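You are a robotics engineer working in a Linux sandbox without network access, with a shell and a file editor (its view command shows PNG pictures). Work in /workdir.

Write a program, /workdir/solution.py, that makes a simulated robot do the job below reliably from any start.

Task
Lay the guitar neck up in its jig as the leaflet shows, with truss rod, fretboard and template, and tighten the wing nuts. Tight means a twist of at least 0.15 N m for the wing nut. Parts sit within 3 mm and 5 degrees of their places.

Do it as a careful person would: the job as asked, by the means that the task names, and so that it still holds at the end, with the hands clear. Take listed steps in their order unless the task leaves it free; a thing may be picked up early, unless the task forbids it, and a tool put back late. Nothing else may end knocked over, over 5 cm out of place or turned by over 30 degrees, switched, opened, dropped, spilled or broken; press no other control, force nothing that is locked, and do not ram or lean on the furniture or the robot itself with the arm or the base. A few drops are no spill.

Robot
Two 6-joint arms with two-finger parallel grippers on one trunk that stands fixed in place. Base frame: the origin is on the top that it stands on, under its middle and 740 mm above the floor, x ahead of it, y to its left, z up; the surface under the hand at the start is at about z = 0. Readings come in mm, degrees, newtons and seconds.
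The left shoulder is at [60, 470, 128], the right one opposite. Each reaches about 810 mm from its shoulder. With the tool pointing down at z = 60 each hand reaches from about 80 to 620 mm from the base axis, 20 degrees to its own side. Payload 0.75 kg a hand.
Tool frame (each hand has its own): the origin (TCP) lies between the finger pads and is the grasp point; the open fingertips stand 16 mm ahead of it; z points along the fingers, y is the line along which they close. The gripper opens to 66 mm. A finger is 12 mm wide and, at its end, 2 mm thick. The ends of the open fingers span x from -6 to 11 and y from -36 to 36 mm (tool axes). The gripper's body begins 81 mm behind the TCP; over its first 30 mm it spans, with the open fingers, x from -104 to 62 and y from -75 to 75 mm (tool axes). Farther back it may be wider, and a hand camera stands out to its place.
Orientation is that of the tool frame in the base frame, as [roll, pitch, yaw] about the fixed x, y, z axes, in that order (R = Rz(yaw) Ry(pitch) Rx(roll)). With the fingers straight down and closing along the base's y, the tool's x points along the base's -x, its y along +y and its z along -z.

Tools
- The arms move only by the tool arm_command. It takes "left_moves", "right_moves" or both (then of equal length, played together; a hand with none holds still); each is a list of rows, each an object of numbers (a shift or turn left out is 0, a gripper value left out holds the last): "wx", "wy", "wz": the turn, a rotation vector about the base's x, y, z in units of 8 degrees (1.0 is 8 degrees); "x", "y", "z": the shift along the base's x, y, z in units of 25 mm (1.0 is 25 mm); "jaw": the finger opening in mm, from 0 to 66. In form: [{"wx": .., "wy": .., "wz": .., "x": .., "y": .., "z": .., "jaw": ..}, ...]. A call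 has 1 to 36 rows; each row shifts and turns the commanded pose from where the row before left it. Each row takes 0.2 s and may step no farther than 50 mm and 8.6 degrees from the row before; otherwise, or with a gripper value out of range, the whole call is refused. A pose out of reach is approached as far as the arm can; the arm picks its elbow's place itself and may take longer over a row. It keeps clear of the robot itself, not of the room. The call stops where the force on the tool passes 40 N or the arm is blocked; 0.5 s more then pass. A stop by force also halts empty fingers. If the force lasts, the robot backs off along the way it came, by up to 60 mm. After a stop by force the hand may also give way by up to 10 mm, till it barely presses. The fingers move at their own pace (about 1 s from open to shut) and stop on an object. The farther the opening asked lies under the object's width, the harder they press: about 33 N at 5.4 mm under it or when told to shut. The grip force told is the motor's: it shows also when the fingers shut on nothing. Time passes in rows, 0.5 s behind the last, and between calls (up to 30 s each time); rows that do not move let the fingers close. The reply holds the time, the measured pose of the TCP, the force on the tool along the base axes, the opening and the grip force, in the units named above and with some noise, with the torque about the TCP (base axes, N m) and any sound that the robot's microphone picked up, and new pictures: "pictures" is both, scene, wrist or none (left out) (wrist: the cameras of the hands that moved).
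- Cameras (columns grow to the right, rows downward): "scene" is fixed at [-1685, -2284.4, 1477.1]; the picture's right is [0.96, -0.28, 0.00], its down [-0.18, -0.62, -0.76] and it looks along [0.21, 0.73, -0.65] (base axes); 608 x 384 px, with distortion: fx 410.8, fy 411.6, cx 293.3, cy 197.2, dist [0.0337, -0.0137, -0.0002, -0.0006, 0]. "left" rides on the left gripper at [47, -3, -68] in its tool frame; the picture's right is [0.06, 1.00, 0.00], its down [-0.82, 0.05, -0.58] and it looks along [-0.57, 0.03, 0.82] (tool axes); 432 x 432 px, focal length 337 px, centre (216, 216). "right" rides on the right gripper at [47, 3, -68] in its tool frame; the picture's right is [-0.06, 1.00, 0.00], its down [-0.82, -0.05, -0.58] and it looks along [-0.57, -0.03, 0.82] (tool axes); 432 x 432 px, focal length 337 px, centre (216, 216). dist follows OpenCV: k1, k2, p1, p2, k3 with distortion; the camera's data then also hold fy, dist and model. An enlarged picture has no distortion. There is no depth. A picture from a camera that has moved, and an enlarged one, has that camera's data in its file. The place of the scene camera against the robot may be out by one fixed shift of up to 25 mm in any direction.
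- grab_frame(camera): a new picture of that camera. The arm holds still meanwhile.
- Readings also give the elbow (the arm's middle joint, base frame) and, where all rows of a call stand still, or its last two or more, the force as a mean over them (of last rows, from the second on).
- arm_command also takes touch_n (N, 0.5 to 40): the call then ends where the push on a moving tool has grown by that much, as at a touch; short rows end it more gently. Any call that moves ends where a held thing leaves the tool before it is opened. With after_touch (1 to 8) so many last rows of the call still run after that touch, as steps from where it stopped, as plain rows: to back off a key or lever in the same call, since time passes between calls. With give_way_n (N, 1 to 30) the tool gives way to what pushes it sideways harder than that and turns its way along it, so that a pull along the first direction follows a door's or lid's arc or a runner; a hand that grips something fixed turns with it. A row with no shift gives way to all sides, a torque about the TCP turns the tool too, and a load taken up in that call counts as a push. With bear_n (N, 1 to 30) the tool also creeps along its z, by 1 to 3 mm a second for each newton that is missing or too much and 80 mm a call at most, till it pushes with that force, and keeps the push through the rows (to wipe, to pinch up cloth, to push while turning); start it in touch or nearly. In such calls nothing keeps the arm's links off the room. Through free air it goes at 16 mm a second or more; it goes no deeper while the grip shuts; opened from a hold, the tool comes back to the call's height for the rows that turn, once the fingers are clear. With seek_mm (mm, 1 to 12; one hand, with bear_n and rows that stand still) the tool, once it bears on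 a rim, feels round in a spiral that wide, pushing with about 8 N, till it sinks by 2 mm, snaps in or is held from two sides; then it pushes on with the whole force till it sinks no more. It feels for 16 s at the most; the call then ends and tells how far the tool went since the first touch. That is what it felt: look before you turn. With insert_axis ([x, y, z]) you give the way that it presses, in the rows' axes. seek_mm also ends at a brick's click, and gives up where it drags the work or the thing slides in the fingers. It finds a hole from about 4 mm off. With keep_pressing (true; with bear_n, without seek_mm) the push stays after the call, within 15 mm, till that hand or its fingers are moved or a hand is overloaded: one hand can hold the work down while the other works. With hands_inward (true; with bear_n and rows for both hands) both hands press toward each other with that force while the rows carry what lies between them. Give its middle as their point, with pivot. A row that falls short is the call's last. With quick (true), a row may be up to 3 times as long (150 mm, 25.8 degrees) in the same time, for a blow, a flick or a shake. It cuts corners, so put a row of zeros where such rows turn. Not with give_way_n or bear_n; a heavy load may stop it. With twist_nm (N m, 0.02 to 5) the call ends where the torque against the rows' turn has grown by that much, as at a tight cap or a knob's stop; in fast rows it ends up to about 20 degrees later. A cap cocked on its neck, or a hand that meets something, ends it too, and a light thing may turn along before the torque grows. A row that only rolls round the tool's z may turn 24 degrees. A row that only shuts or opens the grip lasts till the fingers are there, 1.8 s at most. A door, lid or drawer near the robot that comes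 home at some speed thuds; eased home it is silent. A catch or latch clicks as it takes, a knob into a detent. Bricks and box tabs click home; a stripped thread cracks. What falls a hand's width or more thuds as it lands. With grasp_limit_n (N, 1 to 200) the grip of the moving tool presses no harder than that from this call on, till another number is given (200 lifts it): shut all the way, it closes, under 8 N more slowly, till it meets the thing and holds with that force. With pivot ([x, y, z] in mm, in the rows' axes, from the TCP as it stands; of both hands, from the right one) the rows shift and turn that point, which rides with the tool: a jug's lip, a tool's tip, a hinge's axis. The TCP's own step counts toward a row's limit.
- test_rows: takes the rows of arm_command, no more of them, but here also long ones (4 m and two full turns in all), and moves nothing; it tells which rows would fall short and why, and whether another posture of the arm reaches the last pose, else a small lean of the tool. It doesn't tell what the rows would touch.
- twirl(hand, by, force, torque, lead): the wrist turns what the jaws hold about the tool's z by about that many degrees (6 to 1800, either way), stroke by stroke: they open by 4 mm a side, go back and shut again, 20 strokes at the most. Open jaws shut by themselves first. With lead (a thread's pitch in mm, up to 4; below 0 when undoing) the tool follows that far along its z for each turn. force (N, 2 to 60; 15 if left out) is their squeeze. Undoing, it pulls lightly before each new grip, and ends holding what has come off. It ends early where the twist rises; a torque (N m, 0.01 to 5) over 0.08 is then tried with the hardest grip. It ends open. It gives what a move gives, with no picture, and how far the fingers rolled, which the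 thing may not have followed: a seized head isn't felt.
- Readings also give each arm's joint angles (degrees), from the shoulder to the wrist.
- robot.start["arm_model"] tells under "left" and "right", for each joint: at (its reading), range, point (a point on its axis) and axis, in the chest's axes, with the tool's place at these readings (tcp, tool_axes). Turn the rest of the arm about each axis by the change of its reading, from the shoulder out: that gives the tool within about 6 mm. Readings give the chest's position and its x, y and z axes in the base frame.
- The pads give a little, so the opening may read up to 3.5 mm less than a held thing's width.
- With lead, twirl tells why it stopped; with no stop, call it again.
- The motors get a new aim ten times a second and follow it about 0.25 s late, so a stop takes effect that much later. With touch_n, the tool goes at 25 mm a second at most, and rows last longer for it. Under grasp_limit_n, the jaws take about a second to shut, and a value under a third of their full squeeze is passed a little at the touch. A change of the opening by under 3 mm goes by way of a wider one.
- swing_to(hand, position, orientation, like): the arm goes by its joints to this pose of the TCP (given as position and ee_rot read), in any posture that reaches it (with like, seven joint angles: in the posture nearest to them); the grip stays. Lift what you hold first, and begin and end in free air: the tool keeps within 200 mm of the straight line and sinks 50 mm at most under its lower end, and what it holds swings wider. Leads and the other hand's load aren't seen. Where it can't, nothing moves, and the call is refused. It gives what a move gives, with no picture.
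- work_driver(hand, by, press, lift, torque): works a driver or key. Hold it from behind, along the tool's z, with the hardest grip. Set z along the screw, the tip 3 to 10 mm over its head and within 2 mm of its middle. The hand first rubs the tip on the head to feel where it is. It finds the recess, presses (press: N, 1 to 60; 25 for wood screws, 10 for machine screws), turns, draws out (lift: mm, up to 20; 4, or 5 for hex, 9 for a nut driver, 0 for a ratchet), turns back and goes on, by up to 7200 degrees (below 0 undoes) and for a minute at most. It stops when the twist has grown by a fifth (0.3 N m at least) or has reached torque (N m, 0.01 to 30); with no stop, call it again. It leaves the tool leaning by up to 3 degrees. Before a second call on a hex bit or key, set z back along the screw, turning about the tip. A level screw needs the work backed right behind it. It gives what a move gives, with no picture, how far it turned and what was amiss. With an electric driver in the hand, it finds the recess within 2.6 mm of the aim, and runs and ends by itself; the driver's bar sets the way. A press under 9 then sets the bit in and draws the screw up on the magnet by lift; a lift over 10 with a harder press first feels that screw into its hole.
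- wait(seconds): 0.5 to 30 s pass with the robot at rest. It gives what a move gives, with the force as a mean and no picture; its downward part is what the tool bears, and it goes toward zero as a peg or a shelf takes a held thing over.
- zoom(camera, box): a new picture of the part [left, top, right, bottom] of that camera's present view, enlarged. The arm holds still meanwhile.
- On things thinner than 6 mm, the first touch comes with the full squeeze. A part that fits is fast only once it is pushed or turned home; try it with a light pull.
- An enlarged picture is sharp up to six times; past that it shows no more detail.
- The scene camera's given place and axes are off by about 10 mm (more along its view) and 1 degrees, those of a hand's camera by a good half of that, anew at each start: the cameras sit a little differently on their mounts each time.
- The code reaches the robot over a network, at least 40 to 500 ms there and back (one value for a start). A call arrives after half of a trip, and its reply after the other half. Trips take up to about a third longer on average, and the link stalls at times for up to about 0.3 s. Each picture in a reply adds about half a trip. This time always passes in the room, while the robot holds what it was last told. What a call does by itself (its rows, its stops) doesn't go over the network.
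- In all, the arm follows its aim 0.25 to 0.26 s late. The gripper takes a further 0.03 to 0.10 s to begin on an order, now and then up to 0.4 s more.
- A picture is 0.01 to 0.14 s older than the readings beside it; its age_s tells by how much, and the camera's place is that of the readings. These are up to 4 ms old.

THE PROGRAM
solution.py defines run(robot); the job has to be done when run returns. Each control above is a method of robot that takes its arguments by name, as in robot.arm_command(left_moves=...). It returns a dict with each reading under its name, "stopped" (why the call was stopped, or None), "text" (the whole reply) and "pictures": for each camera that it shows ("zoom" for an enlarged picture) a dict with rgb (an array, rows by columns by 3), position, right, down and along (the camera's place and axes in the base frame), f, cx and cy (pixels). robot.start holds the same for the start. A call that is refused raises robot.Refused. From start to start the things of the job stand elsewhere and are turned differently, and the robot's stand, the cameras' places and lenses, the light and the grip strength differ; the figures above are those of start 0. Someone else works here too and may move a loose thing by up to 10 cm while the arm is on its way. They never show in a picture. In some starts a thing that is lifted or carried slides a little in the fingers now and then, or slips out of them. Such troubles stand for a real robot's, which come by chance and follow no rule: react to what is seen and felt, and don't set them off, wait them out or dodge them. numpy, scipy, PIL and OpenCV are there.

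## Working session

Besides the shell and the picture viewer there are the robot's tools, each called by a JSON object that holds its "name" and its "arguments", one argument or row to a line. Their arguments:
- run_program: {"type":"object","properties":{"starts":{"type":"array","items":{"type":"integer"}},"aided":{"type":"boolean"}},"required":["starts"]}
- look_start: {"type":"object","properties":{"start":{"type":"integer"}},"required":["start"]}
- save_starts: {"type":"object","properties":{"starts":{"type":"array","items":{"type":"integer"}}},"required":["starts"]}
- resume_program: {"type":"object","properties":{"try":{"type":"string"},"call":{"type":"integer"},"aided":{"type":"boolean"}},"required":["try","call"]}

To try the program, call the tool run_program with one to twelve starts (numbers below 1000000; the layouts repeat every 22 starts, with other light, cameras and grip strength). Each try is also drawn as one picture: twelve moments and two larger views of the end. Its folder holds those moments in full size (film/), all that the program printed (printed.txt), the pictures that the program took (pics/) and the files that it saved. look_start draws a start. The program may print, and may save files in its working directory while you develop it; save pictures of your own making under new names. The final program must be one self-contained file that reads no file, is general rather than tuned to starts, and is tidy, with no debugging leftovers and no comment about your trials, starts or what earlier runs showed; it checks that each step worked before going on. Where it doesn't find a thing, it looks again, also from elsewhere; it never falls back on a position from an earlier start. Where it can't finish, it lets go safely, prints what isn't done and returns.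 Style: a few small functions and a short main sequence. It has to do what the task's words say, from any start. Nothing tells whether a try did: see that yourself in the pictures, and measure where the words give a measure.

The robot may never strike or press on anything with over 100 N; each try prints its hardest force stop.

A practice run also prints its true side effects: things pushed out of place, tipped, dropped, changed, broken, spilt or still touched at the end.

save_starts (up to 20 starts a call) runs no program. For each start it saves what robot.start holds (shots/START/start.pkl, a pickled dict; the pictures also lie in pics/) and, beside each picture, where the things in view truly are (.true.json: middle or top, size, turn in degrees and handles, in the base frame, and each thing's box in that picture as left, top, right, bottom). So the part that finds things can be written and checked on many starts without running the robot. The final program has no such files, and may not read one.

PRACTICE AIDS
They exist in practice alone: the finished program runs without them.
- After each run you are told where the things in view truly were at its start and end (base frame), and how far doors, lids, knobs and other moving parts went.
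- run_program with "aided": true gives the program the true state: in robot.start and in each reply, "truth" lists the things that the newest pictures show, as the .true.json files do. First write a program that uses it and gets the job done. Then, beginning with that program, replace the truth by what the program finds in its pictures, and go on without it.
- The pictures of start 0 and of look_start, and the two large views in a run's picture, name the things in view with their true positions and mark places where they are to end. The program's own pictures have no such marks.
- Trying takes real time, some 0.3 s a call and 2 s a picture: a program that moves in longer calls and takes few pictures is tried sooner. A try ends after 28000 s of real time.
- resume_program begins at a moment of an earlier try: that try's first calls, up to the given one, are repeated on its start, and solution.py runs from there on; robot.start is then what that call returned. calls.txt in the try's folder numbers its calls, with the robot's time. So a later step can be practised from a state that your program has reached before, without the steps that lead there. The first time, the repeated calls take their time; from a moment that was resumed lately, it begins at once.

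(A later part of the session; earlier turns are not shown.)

{"name": "run_program", "arguments": {
  "starts": [0,1,2,12],
  "aided": true
}}

```text
start 0: the program ran to its end; ended at 328 s after 189 calls; force stops 0; side effects: none; picture: runs/013_start0/film.png
truly, at the start (base frame, mm): routed neck blank middle [237.0, 136.0, 13.0], turned -89.0 degrees; truss rod middle [473.0, 351.0, 17.0], turned -90.0 degrees; locating pin middle [358.0, -274.0, 22.0], turned 111.0 degrees; locating pin middle [399.0, -258.0, 22.0], turned 111.0 degrees; drilled fretboard middle [536.0, 351.0, 15.0], turned -90.0 degrees; peghead template middle [486.0, -149.0, 15.0], turned -90.0 degrees; clamp bar middle [626.0, -204.0, 8.0], turned 58.0 degrees; clamp bar middle [515.0, 47.0, 8.0], turned -86.0 degrees; pin block middle [378.0, -266.0, 9.0], turned -69.0 degrees; template rest middle [487.0, -148.0, 6.0], turned -90.0 degrees; fretboard rest middle [511.0, 351.0, 6.0], turned -90.0 degrees; leaflet middle [695.0, 136.0, 133.0], turned -91.0 degrees
truly, at the end (base frame, mm): routed neck blank middle [369.0, 163.0, 31.0], turned -90.0 degrees; truss rod middle [473.0, 351.0, 17.0], turned -90.0 degrees; locating pin middle [358.0, -274.0, 22.0], turned 111.0 degrees; drilled fretboard middle [369.0, 255.0, 43.0], turned -90.0 degrees; peghead template middle [486.0, -149.0, 15.0], turned -90.0 degrees; clamp bar middle [626.0, -204.0, 8.0], turned 58.0 degrees; clamp bar middle [368.0, 370.0, 54.0], turned -91.0 degrees; wing nut middle [414.0, 370.0, 74.0], turned 129.0 degrees; fretboard rest middle [511.0, 351.0, 6.0], turned -90.0 degrees; pin block middle [378.0, -266.0, 9.0], turned -69.0 degrees; string pack middle [318.0, -610.0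, 9.0], turned -93.0 degrees; upper cross brace middle [368.0, 705.0, 8.0], turned 0.0 degrees; straight brace middle [518.0, 720.0, 8.0], turned -90.0 degrees; leaflet middle [695.0, 136.0, 133.0], turned -91.0 degrees; lower cross brace middle [368.0, 755.0, 8.0], turned 0.0 degrees; leaflet middle [507.0, -720.0, 133.0], turned -90.0 degrees
0.09, 0.1, -0.05] w 2.2
[178 313s] NOTE arm_command stopped in row 3 (left hand): the torque grew by the amount asked; the commanded pose is now the measured one stopped in row 3 (left hand): the torque grew by the amount asked; the commanded pose is now the measured one
[178 313s] roll 180 {'quick': True, 'twist_nm': 0.25} tool [416.63 392.38  77.28] give [0. 0. 0. 0. 0. 0.] F [4.6, 0.2, -0.2] M [0.02, 0.19, 0.16] w 2.1 roll 62.6 aim 62.9
[179 313s] look left jig:0.12 rod:1.00 board:1.00 bar 0:0.10 nut 3:0.15 nut 3 in hand moved [ 0. -0. -0. -0. -0. -0.]
[179 313s]     TRUE nut 3 [414.0, 370.0, 74.0] yaw 79.0 tilt 0 z [65.0, 83.0] est (418.1,392.3,59.5 yaw 54.68 tilt 4.82)
[180 317s] NOTE arm_command stopped in row 4 (left hand): the held thing left the tool; the commanded pose is now the measured one stopped in row 4 (left hand): the held thing left the tool; the commanded pose is now the measured one
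[180 317s] roll 30 {'twist_nm': 0.25} tool [417.49 392.57  77.02] give [0. 0. 0. 0. 0. 0.] F [-2.2, 1.0, -0.6] M [0.0, -0.04, -0.08] w 0.0 roll 34.7 aim 35.0
[181 317s] look left jig:0.16 neck:1.00 rod:1.00 board:0.52 bar 0:0.05 nut 3:0.36 nut 3 in hand moved [ 0.01  0.   -0.01 -0.01  0.06  0.  ]
[181 317s]     TRUE nut 3 [414.0, 370.0, 74.0] yaw 104.0 tilt 0 z [65.0, 83.0] est (418.3,392.7,60.0 yaw 26.79 tilt 5.21)
[182 320s] roll 30 {'twist_nm': 0.5} tool [417.66 392.15  77.39] give [ 0.38 -0.44  0.2  -0.33  0.03  0.62] F [-0.7, -0.1, -0.7] M [0.05, -0.06, 0.1] w 0.0 roll 5.1 aim 5.0
[183 320s] look left jig:0.24 rod:0.32 board:1.00 bar 0:0.07 nut 3:0.09 nut 3 in hand moved [ 0.  0.  0.  0. -0.  0.]
[183 320s]     TRUE nut 3 [414.0, 370.0, 74.0] yaw 118.0 tilt 0 z [65.0, 83.0] est (418.6,392.2,59.7 yaw -2.84 tilt 5.69)
[184 323s] jaw 44 tool [418.62 406.24  77.22] give [ 1.44 13.47  0.38  0.71  0.31  1.19] F [-2.8, 7.8, 3.4] M [-0.17, 0.04, -0.13] w 43.4
[185 323s] look left jig:0.05 rod:1.00 board:0.63 bar 0:0.08 nut 3:0.00 nut 3 in hand moved [ 0.  0.  0.  0. -0.  0.]
[185 323s]     TRUE nut 3 [414.0, 370.0, 74.0] yaw 129.0 tilt 0 z [65.0, 83.0] est (419.7,406.6,60.1 yaw -2.22 tilt 5.45)
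[186 325s] jaw 34 tool [418.72 401.97  77.53] give [1.52 8.97 0.49 0.19 0.17 0.96] F [-1.1, 3.7, 1.7] M [0.05, 0.06, -0.04] w 34.1
[187 327s] lift 45.0 tool [422.88 402.1  128.95] give [-1.49 -1.05 -7.44 -0.14  1.33  0.12] F [-0.2, -0.4, -3.7] M [0.01, -0.07, 0.03] w 34.0
[189 328s] look left jig:0.84 rod:0.87 bar 0:0.18 nut 3:0.03
[189 328s] CHECKPOINT nut done cpu 90

start 1: the program ran to its end; ended at 298 s after 156 calls; force stops 0; side effects: none; picture: runs/013_start1/film.png
truly, at the start (base frame, mm): routed neck blank middle [225.0, 78.0, 13.0], turned -92.0 degrees; truss rod middle [475.0, 302.0, 17.0], turned -92.0 degrees; locating pin middle [373.0, -303.0, 22.0], turned 83.0 degrees; locating pin middle [417.0, -308.0, 22.0], turned 83.0 degrees; drilled fretboard middle [538.0, 299.0, 15.0], turned -92.0 degrees; peghead template middle [497.0, -189.0, 15.0], turned -89.0 degrees; clamp bar middle [506.0, -11.0, 8.0], turned -96.0 degrees; clamp bar middle [513.0, -65.0, 8.0], turned -90.0 degrees; fretboard rest middle [513.0, 300.0, 6.0], turned -92.0 degrees; template rest middle [498.0, -188.0, 6.0], turned -89.0 degrees; pin block middle [395.0, -306.0, 9.0], turned -97.0 degrees; leaflet middle [696.0, 141.0, 133.0], turned -91.0 degrees
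truly, at the end (base frame, mm): routed neck blank middle [368.0, 113.0, 31.0], turned -90.0 degrees; truss rod middle [475.0, 302.0, 17.0], turned -92.0 degrees; locating pin middle [417.0, -308.0, 22.0], turned 83.0 degrees; drilled fretboard middle [368.0, 207.0, 43.0], turned -90.0 degrees; peghead template middle [497.0, -189.0, 15.0], turned -89.0 degrees; clamp bar middle [367.0, 320.0, 54.0], turned -90.0 degrees; clamp bar middle [513.0, -65.0, 8.0], turned -90.0 degrees; wing nut middle [501.0, 562.0, 9.0], turned -17.0 degrees; wing nut middle [436.0, 588.0, 9.0], turned 1.0 degrees; pin block middle [395.0, -306.0, 9.0], turned -97.0 degrees; straight brace middle [518.0, 670.0, 8.0], turned -90.0 degrees; upper cross brace middle [368.0, 655.0, 8.0], turned 0.0 degrees; lower cross brace middle [368.0, 705.0, 8.0], turned 0.0 degrees; fretboard rest middle [513.0, 300.0, 6.0], turned -92.0 degrees
68 tilt 0.00) 
[142 274s] RECOVERED nut 2
[142 274s] plan nut 2 (496.1,562.2,0.0 yaw -32.68 tilt 0.00) ('left', '(0.0,0.0,19.0 yaw 0.00 tilt 0.00)', '(409.4,320.0,72.4 yaw 119.91 tilt 0.03)')
[144 277s] look left rod:1.00 nut 2:0.10
[144 277s] relook left nut 2:0.07
[144 277s]     TRUE nut 2 [501.0, 562.0, 9.0] yaw -17.0 tilt 0 z [0.0, 18.0] est (496.1,562.2,0.0 yaw -32.68 tilt 0.00)
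[144 277s] TAKE nut 2 False
[145 280s] jaw 34 tool [496.91 559.64 135.88] give [  0.84  -2.54 -14.4   -0.15   1.55   0.57] F [3.7, 1.3, -0.8] M [0.08, -0.02, 0.06] w 34.0
[146 282s] lift 45.0 tool [498.9  561.14 176.22] give [  0.41  -1.68 -20.24  -0.33   2.26   0.19] F [-0.1, 0.7, -3.2] M [0.01, -0.05, -0.08] w 34.0
[149 285s] search 0.98:496,563,139 0.95:433,589,-5 0.68:428,455,-81 0.63:524,458,153 0.63:433,650,42 0.61:451,698,-151
[149 285s] locate nut 2 (495.6,563.2,0.0 yaw 139.29 tilt 0.00) 
[149 285s] RECOVERED nut 2
[149 285s] plan nut 2 (495.6,563.2,0.0 yaw 139.29 tilt 0.00) ('left', '(0.0,0.0,19.0 yaw 0.00 tilt 0.00)', '(409.4,320.0,72.4 yaw 119.91 tilt 0.03)')
[151 289s] look left rod:0.85 nut 2:0.07 nut 3:0.50
[151 289s] relook left nut 2:0.07
[151 289s]     TRUE nut 2 [501.0, 562.0, 9.0] yaw -17.0 tilt 0 z [0.0, 18.0] est (495.6,563.2,0.0 yaw 139.29 tilt 0.00)
[151 289s] TAKE nut 2 False
[152 292s] jaw 34 tool [497.39 558.73 136.11] give [  1.43  -4.37 -14.18  -0.24   1.6   -0.3 ] F [5.8, 1.4, 0.5] M [0.03, -0.03, -0.05] w 33.8
[153 294s] lift 45.0 tool [499.38 560.34 177.64] give [  0.51  -1.58 -19.04  -0.36   2.29   0.58] F [0.5, 0.5, -2.7] M [0.03, -0.04, 0.02] w 33.8
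[156 298s] search 0.97:497,563,-33 0.94:432,588,174 0.67:426,462,104 0.62:428,438,-88 0.62:524,458,153 0.61:482,465,7
[156 298s] locate nut 2 (496.6,562.7,0.0 yaw -32.68 tilt 0.00) 
[156 298s] RECOVERED nut 2
Traceback (most recent call last):
  File "solution.py", line 1488, in run
    part = easiest(world, arms, nuts, seat); nuts.remove(part); nut_test(world, arms, part, seat, mode)
                                                                ~~~~~~~~^^^^^^^^^^^^^^^^^^^^^^^^^^^^^^^
  File "solution.py", line 1456, in nut_test
    arm, seat = present(world, arms, part, seat); checkpoint(world, arms, 'nut over stud')
                ~~~~~~~^^^^^^^^^^^^^^^^^^^^^^^^^
  File "solution.py", line 1276, in present
    way = fetch(world, arms, part, targets, upright)
  File "solution.py", line 1113, in fetch
    raise Trouble(f'{part} cannot be picked up')
<run_path>.Trouble: nut 2 cannot be picked up

start 2: the program ran to its end; ended at 575 s after 318 calls; force stops 0; side effects: none; picture: runs/013_start2/film.png
truly, at the start (base frame, mm): routed neck blank middle [227.0, -75.0, 13.0], turned -87.0 degrees; truss rod middle [459.0, 142.0, 17.0], turned -90.0 degrees; locating pin middle [388.0, -433.0, 22.0], turned 91.0 degrees; drilled fretboard middle [522.0, 142.0, 15.0], turned -90.0 degrees; peghead template middle [495.0, -343.0, 15.0], turned -87.0 degrees; clamp bar middle [514.0, -152.0, 8.0], turned -87.0 degrees; clamp bar middle [553.0, -213.0, 8.0], turned 102.0 degrees; fretboard rest middle [497.0, 142.0, 6.0], turned -90.0 degrees; pin block middle [366.0, -433.0, 9.0], turned -89.0 degrees; leaflet middle [698.0, 73.0, 133.0], turned -89.0 degrees; upper cross brace middle [368.0, 505.0, 8.0], turned 0.0 degrees
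truly, at the end (base frame, mm): routed neck blank middle [369.0, -37.0, 31.0], turned -90.0 degrees; locating pin middle [355.0, -119.0, 43.0], turned 141.0 degrees; locating pin middle [384.0, 266.0, 43.0], turned 93.0 degrees; drilled fretboard middle [369.0, 57.0, 43.0], turned -90.0 degrees; peghead template middle [367.0, -267.0, 37.0], turned -90.0 degrees; clamp bar middle [368.0, 171.0, 54.0], turned -90.0 degrees; clamp bar middle [368.0, -29.0, 54.0], turned 90.0 degrees; upper cross brace middle [368.0, 505.0, 8.0], turned 0.0 degrees; lower cross brace middle [368.0, 555.0, 8.0], turned 0.0 degrees; fretboard rest middle [497.0, 142.0, 6.0], turned -90.0 degrees; template rest middle [496.0, -342.0, 6.0], turned -87.0 degrees; straight brace middle [518.0, 520.0, 8.0], turned -90.0 degrees; pin block middle [369.0, -433.0, 9.0], turned -90.0 degrees; leaflet middle [698.0, 73.0, 133.0], turned -89.0 degrees
[ 541.14 -214.86   61.03] give [ -5.77  -0.25 -22.07  -1.1    2.36  -0.33] F [-0.1, 0.6, -3.9] M [0.01, -0.06, 0.0] w 22.8
[300 548s] TAKE bar 0 True
[304 553s] look right jig:1.00 neck:1.00 board:0.92 bar 0:0.84 bar 0 in hand moved [-0.84  0.03 -1.41  0.02 -0.46  0.43]
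[304 553s]     TRUE bar 0 [367.0, -29.0, 108.0] yaw 90.0 tilt 0 z [99.0, 116.0] est (361.8,-31.8,99.1 yaw -90.35 tilt 0.09)
[305 556s] settle right [ 1.11  0.48  1.28 -0.05 -0.18 -0.19] lag [-0.26  0.18  0.73 -0.09 -0.34 -0.28]
[306 556s] look right jig:1.00 neck:0.27 board:0.92 bar 0:0.85 bar 0 in hand moved [ 0.03  0.02 -0.05 -0.06  0.05  0.03]
[306 556s]     TRUE bar 0 [367.0, -30.0, 87.0] yaw 90.0 tilt 1 z [78.0, 96.0] est (361.8,-32.8,78.2 yaw -90.11 tilt 0.22)
[307 556s] look right jig:1.00 neck:0.16 board:0.92 bar 0:0.86 bar 0 in hand moved [-0.02  0.01 -0.02 -0.03  0.03  0.01]
[307 556s]     TRUE bar 0 [367.0, -30.0, 87.0] yaw 90.0 tilt 1 z [78.0, 95.0] est (361.6,-32.8,77.9 yaw -90.11 tilt 0.27)
[308 560s] settle right [-0.12 -0.37 -0.93  0.03 -0.18  0.08] lag [-0.3   0.3   0.31  0.11  0.06 -0.42]
[309 562s] lower 8.9 tool [356.17 -31.62  87.92] give [-0.16  0.79 -1.21 -0.09  0.2  -0.03] F [-0.4, 0.5, 2.6] M [-0.09, 0.09, 0.0] w 22.8
[310 564s] lower 7.2 tool [355.71 -32.01  81.03] give [-0.63  0.45 -0.95  0.1   0.2   0.04] F [0.8, -0.1, 1.6] M [-0.1, 0.09, 0.03] w 22.8
[311 565s] lower 6.9 tool [355.75 -31.8   74.18] give [-0.61  0.71 -0.97  0.01  0.2   0.01] F [0.8, 0.9, 1.2] M [-0.08, 0.09, 0.0] w 22.8
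[312 566s] lower 6.9 tool [355.59 -31.89  67.99] give [-0.78  0.67 -0.33  0.1   0.2   0.04] F [1.3, 1.1, 2.0] M [-0.08, 0.11, 0.01] w 22.8
[313 568s] lower 6.0 tool [355.84 -31.57  64.52] give [-0.57  1.    2.16  0.19 -0.1  -0.02] F [-0.1, -0.9, 7.1] M [-0.09, -0.07, 0.04] w 22.8
[313 568s] INSERT bar 0 True [-1.17 -0.39 -0.62 -0.03  0.14 -0.02]
[314 569s] jaw 42 tool [356.35 -32.08  64.36] give [-0.07  0.5   1.96 -0.   -0.19 -0.09] F [-0.3, -2.4, 5.4] M [-0.03, 0.0, 0.04] w 41.5
[315 572s] lift 45.0 tool [356.81 -31.95 107.2 ] give [ -3.83  -2.01 -20.02  -1.97   1.14  -0.44] F [0.3, 0.5, -3.4] M [0.03, -0.07, -0.04] w 41.9
[318 575s] look right jig:0.51 neck:0.88 board:0.80 bar 0:0.59 bar 1:0.79
[318 575s]     TRUE bar 0 [368.0, -29.0, 54.0] yaw 90.0 tilt 0 z [46.0, 62.0] est (362.7,-32.6,45.7 yaw -90.35 tilt 0.55)
[318 575s] found at bar 0 [-0.13 -0.26 -0.22 -0.02 -0.53 -0.06]
[318 575s] SEATED bar 0 True [-0.19 -0.27 -0.01  0.   -0.   -0.06]
[318 575s] CHECKPOINT bar 0 cpu 140

start 12: the program ran to its end; ended at 526 s after 266 calls; force stops 0; side effects: nk template is still touched; picture: runs/013_start12/film.png
truly, at the start (base frame, mm): routed neck blank middle [155.0, 74.0, 13.0], turned 81.0 degrees; truss rod middle [467.0, 125.0, 17.0], turned -85.0 degrees; locating pin middle [378.0, -461.0, 22.0], turned 84.0 degrees; drilled fretboard middle [530.0, 129.0, 15.0], turned -85.0 degrees; peghead template middle [502.0, -356.0, 15.0], turned -90.0 degrees; clamp bar middle [489.0, -189.0, 8.0], turned 18.0 degrees; clamp bar middle [658.0, -300.0, 8.0], turned 155.0 degrees; wing nut middle [429.0, 450.0, 9.0], turned -179.0 degrees; lower cross brace middle [368.0, 555.0, 8.0], turned 0.0 degrees; upper cross brace middle [368.0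, 505.0, 8.0], turned 0.0 degrees; straight brace middle [518.0, 520.0, 8.0], turned -90.0 degrees; pin block middle [400.0, -463.0, 9.0], turned -96.0 degrees; template rest middle [503.0, -355.0, 6.0], turned -90.0 degrees; leaflet middle [691.0, 770.0, 133.0], turned -90.0 degrees; ukulele end block middle [448.0, 1010.0, 29.0], turned -90.0 degrees
truly, at the end (base frame, mm): routed neck blank middle [368.0, -38.0, 31.0], turned -90.0 degrees; locating pin middle [354.0, -120.0, 43.0], turned 165.0 degrees; drilled fretboard middle [368.0, 57.0, 43.0], turned -90.0 degrees; peghead template middle [368.0, -263.0, 47.0], turned -89.0 degrees; clamp bar middle [489.0, -189.0, 8.0], turned 18.0 degrees; clamp bar middle [658.0, -300.0, 8.0], turned 155.0 degrees; wing nut middle [296.0, 40.0, 9.0], turned 113.0 degrees; template rest middle [503.0, -355.0, 6.0], turned -90.0 degrees; pin block middle [403.0, -463.0, 9.0], turned -96.0 degrees; upper cross brace middle [368.0, 505.0, 8.0], turned 0.0 degrees; lower cross brace middle [368.0, 555.0, 8.0], turned 0.0 degrees; straight brace middle [518.0, 520.0, 8.0], turned -90.0 degrees; fretboard rest middle [505.0, 127.0, 6.0], turned -85.0 degrees; leaflet middle [698.0, 9.0, 133.0], turned -89.0 degrees
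:1.00 template:0.82 pin 1:0.80 template in hand moved [ 0.02  0.01 -0.05  0.03  0.01  0.01]
[254 493s]     TRUE template [367.0, -265.0, 52.0] yaw -90.0 tilt 0 z [48.0, 55.0] est (362.5,-267.4,49.1 yaw -90.66 tilt 0.17)
[255 496s] settle right [-0.24  0.03 -0.08  0.02  0.22  0.06] lag [-0.25  0.25  0.11 -0.46  0.11 -0.1 ]
[256 498s] lower 8.1 tool [ 364.72 -266.56   60.2 ] give [ 0.42  0.5   4.88  0.21 -0.18 -0.2 ] F [-1.2, -1.7, 14.1] M [-0.08, 0.15, 0.01] w 51.5
[257 505s] felt tool [ 365.74 -264.86   60.01] give [ 1.32  2.3   4.8   0.76 -0.74  0.51] F [-1.9, -2.4, 9.9] M [0.11, -0.12, 0.11] w 51.5
[257 505s] INSERT template False [-2.29  2.01  9.63  1.02  0.7   0.35]
[258 507s] lift 25.0 tool [ 367.21 -263.65   85.  ] give [ -5.29  -0.8  -13.7   -0.98   1.83   0.02] F [0.2, 0.8, -3.5] M [-0.02, -0.06, -0.06] w 51.5
[259 507s] look right jig:0.87 neck:1.00 board:0.91 template:0.75 pin 1:0.82 nut 3:0.33 template in hand moved [-0.19  0.02 -0.16  0.    0.38  0.04]
[259 507s]     TRUE template [371.0, -261.0, 72.0] yaw -89.0 tilt 1 z [68.0, 76.0] est (365.9,-262.8,69.2 yaw -90.43 tilt 1.17)
[260 510s] settle right [-0.4  -0.05  0.39 -0.09  0.03  0.03] lag [-0.32  0.29  0.12 -0.39 -0.02 -0.18]
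[261 510s] look right jig:0.92 neck:1.00 board:1.00 template:0.82 pin 1:1.00 template in hand moved [ 0.03 -0.   -0.03  0.01  0.01  0.  ]
[261 510s]     TRUE template [367.0, -265.0, 51.0] yaw -90.0 tilt 0 z [48.0, 54.0] est (362.5,-266.5,48.4 yaw -90.79 tilt 0.14)
[264 517s] settle right [ 0.2   0.36  1.    0.07 -0.17  0.04] lag [-0.36  0.39 -0.   -0.21  0.21 -0.33]
[265 518s] lower 7.0 tool [ 363.8  -267.04   59.87] give [ 0.03 -0.1   4.31  0.07 -0.01 -0.02] F [-1.2, -1.8, 14.1] M [-0.11, 0.14, 0.04] w 51.5
[266 526s] felt tool [ 364.49 -265.17   59.78] give [ 0.61  2.    4.43  0.45 -0.88  0.6 ] F [-2.5, -2.6, 11.4] M [0.15, -0.1, 0.14] w 51.4
[266 526s] INSERT template False [-1.66  0.85  9.68  0.84  0.35  0.48]
Traceback (most recent call last):
  File "solution.py", line 1484, in run
    if s > 1: fit_in(world, arms, 'template', TEMPLATE_SEAT)
              ~~~~~~^^^^^^^^^^^^^^^^^^^^^^^^^^^^^^^^^^^^^^^^
  File "solution.py", line 1375, in new
    r = old(*a, **k); after(r, *a, **k); return r
  File "solution.py", line 1298, in fit_in
    arm, turned = present(world, arms, part, seat)
                  ~~~~~~~^^^^^^^^^^^^^^^^^^^^^^^^^
  File "solution.py", line 1290, in present
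    raise Trouble(f'{part} does not go in')
<run_path>.Trouble: template does not go in
```

```bash
cd /workdir; awk '/^\[(1[0-7][0-9]) /' runs/013_start0/printed.txt | grep -vE "plan|search" | sed -e 's/; the commanded pose is now.*//' | cut -c1-215 | awk 'NR>18'
```

```text
[115 209s] locate nut 3 (342.0,556.0,0.0 yaw 41.79 tilt 0.00) 
[115 209s] RECOVERED nut 3
[117 212s] look left jig:0.86 nut 0:0.46 nut 3:0.11
[117 212s] relook left nut 3:0.12
[117 212s]     TRUE nut 3 [348.0, 555.0, 9.0] yaw 33.0 tilt 0 z [0.0, 18.0] est (342.0,556.0,0.0 yaw 41.79 tilt 0.00)
[117 212s] TAKE nut 3 False
[119 215s] locate nut 3 (341.5,555.5,0.0 yaw 41.79 tilt 0.00) 
[119 215s] RECOVERED nut 3
[121 218s] look left jig:0.86 nut 0:0.45 nut 3:0.14
[121 218s] relook left nut 3:0.13
[121 218s]     TRUE nut 3 [348.0, 555.0, 9.0] yaw 33.0 tilt 0 z [0.0, 18.0] est (341.5,555.5,0.0 yaw 41.79 tilt 0.00)
[121 218s] TAKE nut 3 False
[123 221s] locate nut 3 (342.5,556.5,0.0 yaw 41.79 tilt 0.00) 
[123 221s] RECOVERED nut 3
[125 224s] look left jig:0.86 nut 0:0.35 nut 3:0.40
[125 224s]     TRUE nut 3 [348.0, 555.0, 9.0] yaw 33.0 tilt 0 z [0.0, 18.0] est (342.4,554.9,0.0 yaw 32.60 tilt 0.00)
[127 227s] look left jig:0.85 nut 0:0.63 nut 3:0.36
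[127 227s]     TRUE nut 3 [348.0, 555.0, 9.0] yaw 33.0 tilt 0 z [0.0, 18.0] est (342.1,555.1,0.0 yaw 31.87 tilt 0.00)
[131 234s] settle left [-0.57  0.02 -0.4   0.16 -0.16 -0.08] lag [-0.42  0.14  0.07 -0.12  0.06 -0.46]
[132 236s] lower 20.5 tool [343.08 554.31  19.1 ] give [ 0.64 -0.68 -0.12  0.01  0.13  0.04] F [0.1, 0.8, 2.2] M [0.02, 0.09, -0.05] w 33.9
[133 238s] jaw 0 tool [342.78 553.58  18.09] give [ 0.34 -1.37 -1.12 -0.21  0.12  0.24] F [0.6, -0.6, 1.6] M [0.05, 0.02, 0.04] w 13.2
[134 240s] lift 45.0 tool [345.26 553.97  65.05] give [-4.62 -3.88 -9.67 -0.74  1.62  0.04] F [-0.5, -0.7, -3.9] M [0.02, -0.02, 0.04] w 13.2
[134 240s] TAKE nut 3 True
[138 245s] look left jig:0.68 neck:0.15 rod:0.96 board:0.95 bar 0:0.71 nut 3:0.69 nut 3 in hand moved [-0.77 -0.09 -0.85 -0.47 -1.26 -0.84]
[138 245s]     TRUE nut 3 [414.0, 370.0, 108.0] yaw 121.0 tilt 0 z [99.0, 117.0] est (408.8,371.3,98.8 yaw 120.75 tilt 1.71)
[139 248s] settle left [ 0.91  0.42  0.66 -0.04 -0.26  0.26] lag [-0.33  0.24  0.09 -0.08  0.2  -0.64]
[140 248s] look left jig:1.00 neck:0.07 rod:1.00 board:0.95 bar 0:0.63 nut 3:0.73 nut 3 in hand moved [ 0.17 -0.01 -0.39 -0.12 -0.96  0.14]
[140 248s]     TRUE nut 3 [413.0, 370.0, 88.0] yaw 120.0 tilt 1 z [79.0, 97.0] est (408.0,370.2,79.0 yaw 119.51 tilt 1.27)
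[141 248s] look left neck:0.83 board:1.00 bar 0:0.65 nut 3:0.54 nut 3 in hand moved [ 0.   -0.06 -0.15  0.11 -0.34  0.03]
[141 248s]     TRUE nut 3 [413.0, 370.0, 88.0] yaw 120.0 tilt 1 z [78.0, 97.0] est (407.8,370.3,78.8 yaw 119.47 tilt 1.63)
[143 254s] settle left [ 0.12  0.1  -0.45 -0.02 -0.36 -0.33] lag [-0.22  0.32  0.04 -0.13  0.11 -0.31]
[144 255s] lower 8.4 tool [407.85 370.59  86.9 ] give [ 0.02 -0.24 -0.13 -0.04 -0.02  0.21] F [1.0, 0.4, 1.5] M [0.07, 0.03, -0.1] w 13.2
[144 255s] INSERT nut 3 True [ 0.35 -0.23 -3.24 -0.23 -0.04  0.41]
[144 255s] CHECKPOINT nut over stud cpu 80
[145 255s] look left neck:0.17 rod:1.00 board:1.00 bar 0:0.81 nut 3:0.71 nut 3 in hand moved [ 0.05 -0.   -0.12 -0.07 -0.35  0.05]
[145 255s]     TRUE nut 3 [413.0, 370.0, 78.0] yaw 121.0 tilt 2 z [68.0, 88.0] est (408.8,370.7,69.3 yaw 120.25 tilt 0.55)
[146 257s] lower 3.1 tool [407.94 370.64  85.9 ] give [ 0.03 -0.14  2.01 -0.04 -0.02  0.21] F [-0.6, 1.6, 8.4] M [0.07, 0.11, -0.08] w 13.2
[147 257s] look left neck:0.16 rod:1.00 board:1.00 bar 0:0.48 nut 3:0.52 nut 3 in hand moved [ 0.01 -0.01  0.08  0.03  0.11 -0.02]
[147 257s]     TRUE nut 3 [414.0, 370.0, 77.0] yaw 121.0 tilt 0 z [68.0, 86.0] est (409.1,370.7,68.3 yaw 120.27 tilt 0.37)
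[148 261s] roll 100 {} tool [407.69 370.89  85.67] give [ 0.07 -0.    1.7  -0.05 -0.06  1.  ] F [-0.6, -0.1, 6.4] M [0.06, 0.13, 0.14] w 13.5 roll 31.0 aim 30.2
[149 261s] look left jig:0.07 rod:1.00 board:1.00 bar 0:0.22 nut 3:0.20 nut 3 in hand moved [ 0.    0.01  0.    0.01 -0.01  0.01]
[149 261s]     TRUE nut 3 [414.0, 370.0, 77.0] yaw 22.0 tilt 0 z [68.0, 86.0] est (408.6,370.7,68.0 yaw 21.13 tilt 4.49)
[150 266s] roll 110 {} tool [407.5  370.98  84.94] give [ 0.06  0.26  1.3  -0.28 -0.13  1.06] F [-0.5, 1.2, 3.6] M [-0.12, 0.14, 0.12] w 13.4 roll -79.3 aim -79.8
[151 266s] look left jig:0.88 neck:0.26 rod:1.00 board:1.00 bar 0:0.80 nut 3:0.26 nut 3 in hand moved [ 0.02 -0.   -0.03  0.    0.   -0.  ]
[151 266s]     TRUE nut 3 [414.0, 370.0, 76.0] yaw -88.0 tilt 0 z [67.0, 85.0] est (408.6,371.3,67.2 yaw -89.18 tilt 5.82)
[152 267s] lower -1.1 tool [407.85 371.91  84.95] give [ 0.07  0.26  0.2  -0.18 -0.13  0.86] F [0.1, 0.7, 2.8] M [-0.09, 0.05, 0.14] w 13.4
[153 269s] jaw 44 tool [407.65 371.7   84.75] give [-0.13  0.06 -0.01 -0.18 -0.13  0.86] F [0.1, 0.6, 1.3] M [-0.03, -0.02, 0.04] w 44.4
[154 271s] roll -180 {'quick': True} tool [405.98 371.14  83.49] give [-1.5   0.14 -1.3   0.07  0.34 -0.27] F [-1.5, 1.2, 1.2] M [-0.07, -0.07, -0.04] w 44.4 roll 99.6 aim 100.2
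[155 271s] look left jig:0.12 neck:0.61 rod:1.00 board:1.00 bar 0:0.71 nut 3:0.03 nut 3 in hand moved [ 0.    0.   -0.    0.    0.01  0.  ]
[155 271s]     TRUE nut 3 [414.0, 370.0, 76.0] yaw -88.0 tilt 0 z [67.0, 85.0] est (406.9,370.6,65.9 yaw 90.22 tilt 1.32)
[156 273s] jaw 0 tool [407.92 370.71  83.61] give [ 0.19 -0.17 -1.29  0.13 -0.16  0.16] F [3.0, 1.3, 0.5] M [0.02, 0.1, -0.02] w 13.4
[157 276s] roll 180 {'quick': True, 'twist_nm': 0.25} tool [407.7  370.81  83.06] give [ 0.17  0.06 -1.21 -0.08 -0.04  0.96] F [1.6, -0.1, -0.8] M [-0.06, 0.14, 0.05] w 13.4 roll -79.2 aim -79.8
[158 277s] jaw 44 tool [407.2  370.91  82.87] give [-0.32  0.16 -1.41 -0.07  0.06  0.55] F [0.5, 0.3, 1.2] M [-0.02, -0.09, 0.05] w 44.1
[159 279s] roll -180 {'quick': True} tool [405.2  371.04  82.32] give [-2.3   0.04 -2.01  0.18  0.44 -0.67] F [-2.4, 0.0, 1.2] M [0.04, -0.04, -0.09] w 44.1 roll 99.3 aim 100.2
[160 281s] jaw 0 tool [407.6  370.91  82.66] give [ 0.1  -0.07 -1.59  0.03 -0.15  0.26] F [3.3, 0.5, 0.8] M [0.04, 0.1, -0.09] w 13.5
[161 283s] roll 180 {'quick': True, 'twist_nm': 0.25} tool [407.6  370.89  82.35] give [ 0.08  0.16 -1.41 -0.18 -0.03  1.16] F [0.9, 0.6, -0.4] M [-0.06, 0.15, 0.07] w 13.3 roll -79.1 aim -79.8
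[162 284s] jaw 44 tool [407.1  370.81  81.98] give [-0.42  0.06 -1.81 -0.06  0.16  0.74] F [1.1, -0.7, 0.5] M [-0.02, -0.06, 0.07] w 44.3
[163 287s] roll -180 {'quick': True} tool [405.1  370.84  81.32] give [-2.39 -0.16 -2.51  0.17  0.44 -0.57] F [0.9, 0.6, 0.1] M [0.06, 0.07, -0.07] w 44.3 roll 99.5 aim 100.2
[164 288s] jaw 0 tool [407.9  370.81  81.66] give [ 0.4  -0.17 -2.09  0.12 -0.26  0.06] F [4.5, -0.4, 1.2] M [0.02, 0.09, -0.06] w 13.2
[165 290s] roll 180 {'quick': True, 'twist_nm': 0.25} tool [407.8  371.68  81.16] give [ 0.29  0.96 -2.11 -0.08 -0.04  1.16] F [3.1, -0.2, -0.1] M [-0.02, 0.31, 0.07] w 12.5 roll -79.1 aim -79.8
[166 292s] jaw 44 tool [406.9  370.6   81.17] give [-0.61 -0.14 -2.11 -0.07  0.06  0.35] F [0.4, -0.5, 1.7] M [-0.07, -0.06, 0.01] w 44.5
[167 294s] roll -180 {'quick': True} tool [405.2  370.83  80.41] give [-2.29 -0.16 -2.91  0.17  0.34 -0.47] F [0.3, 0.0, 1.1] M [0.03, 0.07, -0.09] w 44.5 roll 99.6 aim 100.2
[168 296s] jaw 0 tool [407.8  370.9   80.65] give [ 0.31 -0.07 -2.59  0.03 -0.25  0.16] F [2.5, -0.4, 0.4] M [0.02, 0.04, -0.02] w 12.3
[169 298s] roll 180 {'quick': True, 'twist_nm': 0.25} tool [407.8  371.19  80.36] give [ 0.29  0.46 -2.41 -0.08 -0.04  0.96] F [3.9, -0.4, 0.4] M [0.03, 0.19, 0.04] w 12.3 roll -79.3 aim -79.8
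[170 299s] jaw 44 tool [407.2  370.7   80.27] give [-0.31 -0.04 -2.51 -0.07  0.06  0.35] F [0.7, 0.4, 1.2] M [-0.06, -0.06, -0.07] w 44.7
[171 302s] roll -180 {'quick': True} tool [405.6  370.73  80.01] give [-1.89 -0.27 -2.81  0.17  0.34 -0.37] F [0.2, 0.3, -0.1] M [-0.05, -0.06, -0.05] w 44.7 roll 99.7 aim 100.2
[172 302s] look left jig:0.21 neck:0.67 rod:1.00 board:1.00 bar 0:0.56 nut 3:0.04 nut 3 in hand moved [ 0.  0. -0.  0.  0.  0.]
[172 302s]     TRUE nut 3 [414.0, 370.0, 74.0] yaw -67.0 tilt 0 z [65.0, 83.0] est (406.6,370.3,62.4 yaw 90.09 tilt 1.26)
[173 304s] jaw 0 tool [407.99 370.68  80.  ] give [ 0.32 -0.17 -2.79  0.13 -0.26 -0.04] F [2.9, -0.2, 0.2] M [0.02, 0.11, -0.04] w 12.1
[174 307s] roll 180 {'quick': True, 'twist_nm': 0.25} tool [407.81 371.27  79.76] give [ 0.3   0.56 -2.51 -0.18 -0.03  1.36] F [1.5, 0.0, -0.1] M [-0.05, 0.09, 0.11] w 12.1 roll -79.0 aim -79.8
[175 308s] jaw 44 tool [406.71 371.48  79.7 ] give [-0.8   0.76 -2.62 -0.05  0.26  0.44] F [0.0, 0.6, 1.2] M [0.01, -0.05, 0.04] w 44.3
[176 310s] roll -180 {'quick': True} tool [408.64 390.09  78.71] give [ 1.21 19.25 -3.73  1.78  0.34  0.24] F [-1.7, 11.0, 1.5] M [0.05, -0.01, -0.32] w 44.3 roll 98.8 aim 100.2
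[177 312s] jaw 0 tool [406.75 390.61  76.95] give [-0.67 19.75 -5.55  1.88  0.76  1.53] F [-1.1, 10.6, -0.4] M [0.09, 0.1, -0.05] w 2.2
[178 313s] NOTE arm_command stopped in row 3 (left hand): the torque grew by the amount asked
[178 313s] roll 180 {'quick': True, 'twist_nm': 0.25} tool [416.63 392.38  77.28] give [0. 0. 0. 0. 0. 0.] F [4.6, 0.2, -0.2] M [0.02, 0.19, 0.16] w 2.1 roll 62.6 aim 62.9
[179 313s] look left jig:0.12 rod:1.00 board:1.00 bar 0:0.10 nut 3:0.15 nut 3 in hand moved [ 0. -0. -0. -0. -0. -0.]
[179 313s]     TRUE nut 3 [414.0, 370.0, 74.0] yaw 79.0 tilt 0 z [65.0, 83.0] est (418.1,392.3,59.5 yaw 54.68 tilt 4.82)
```

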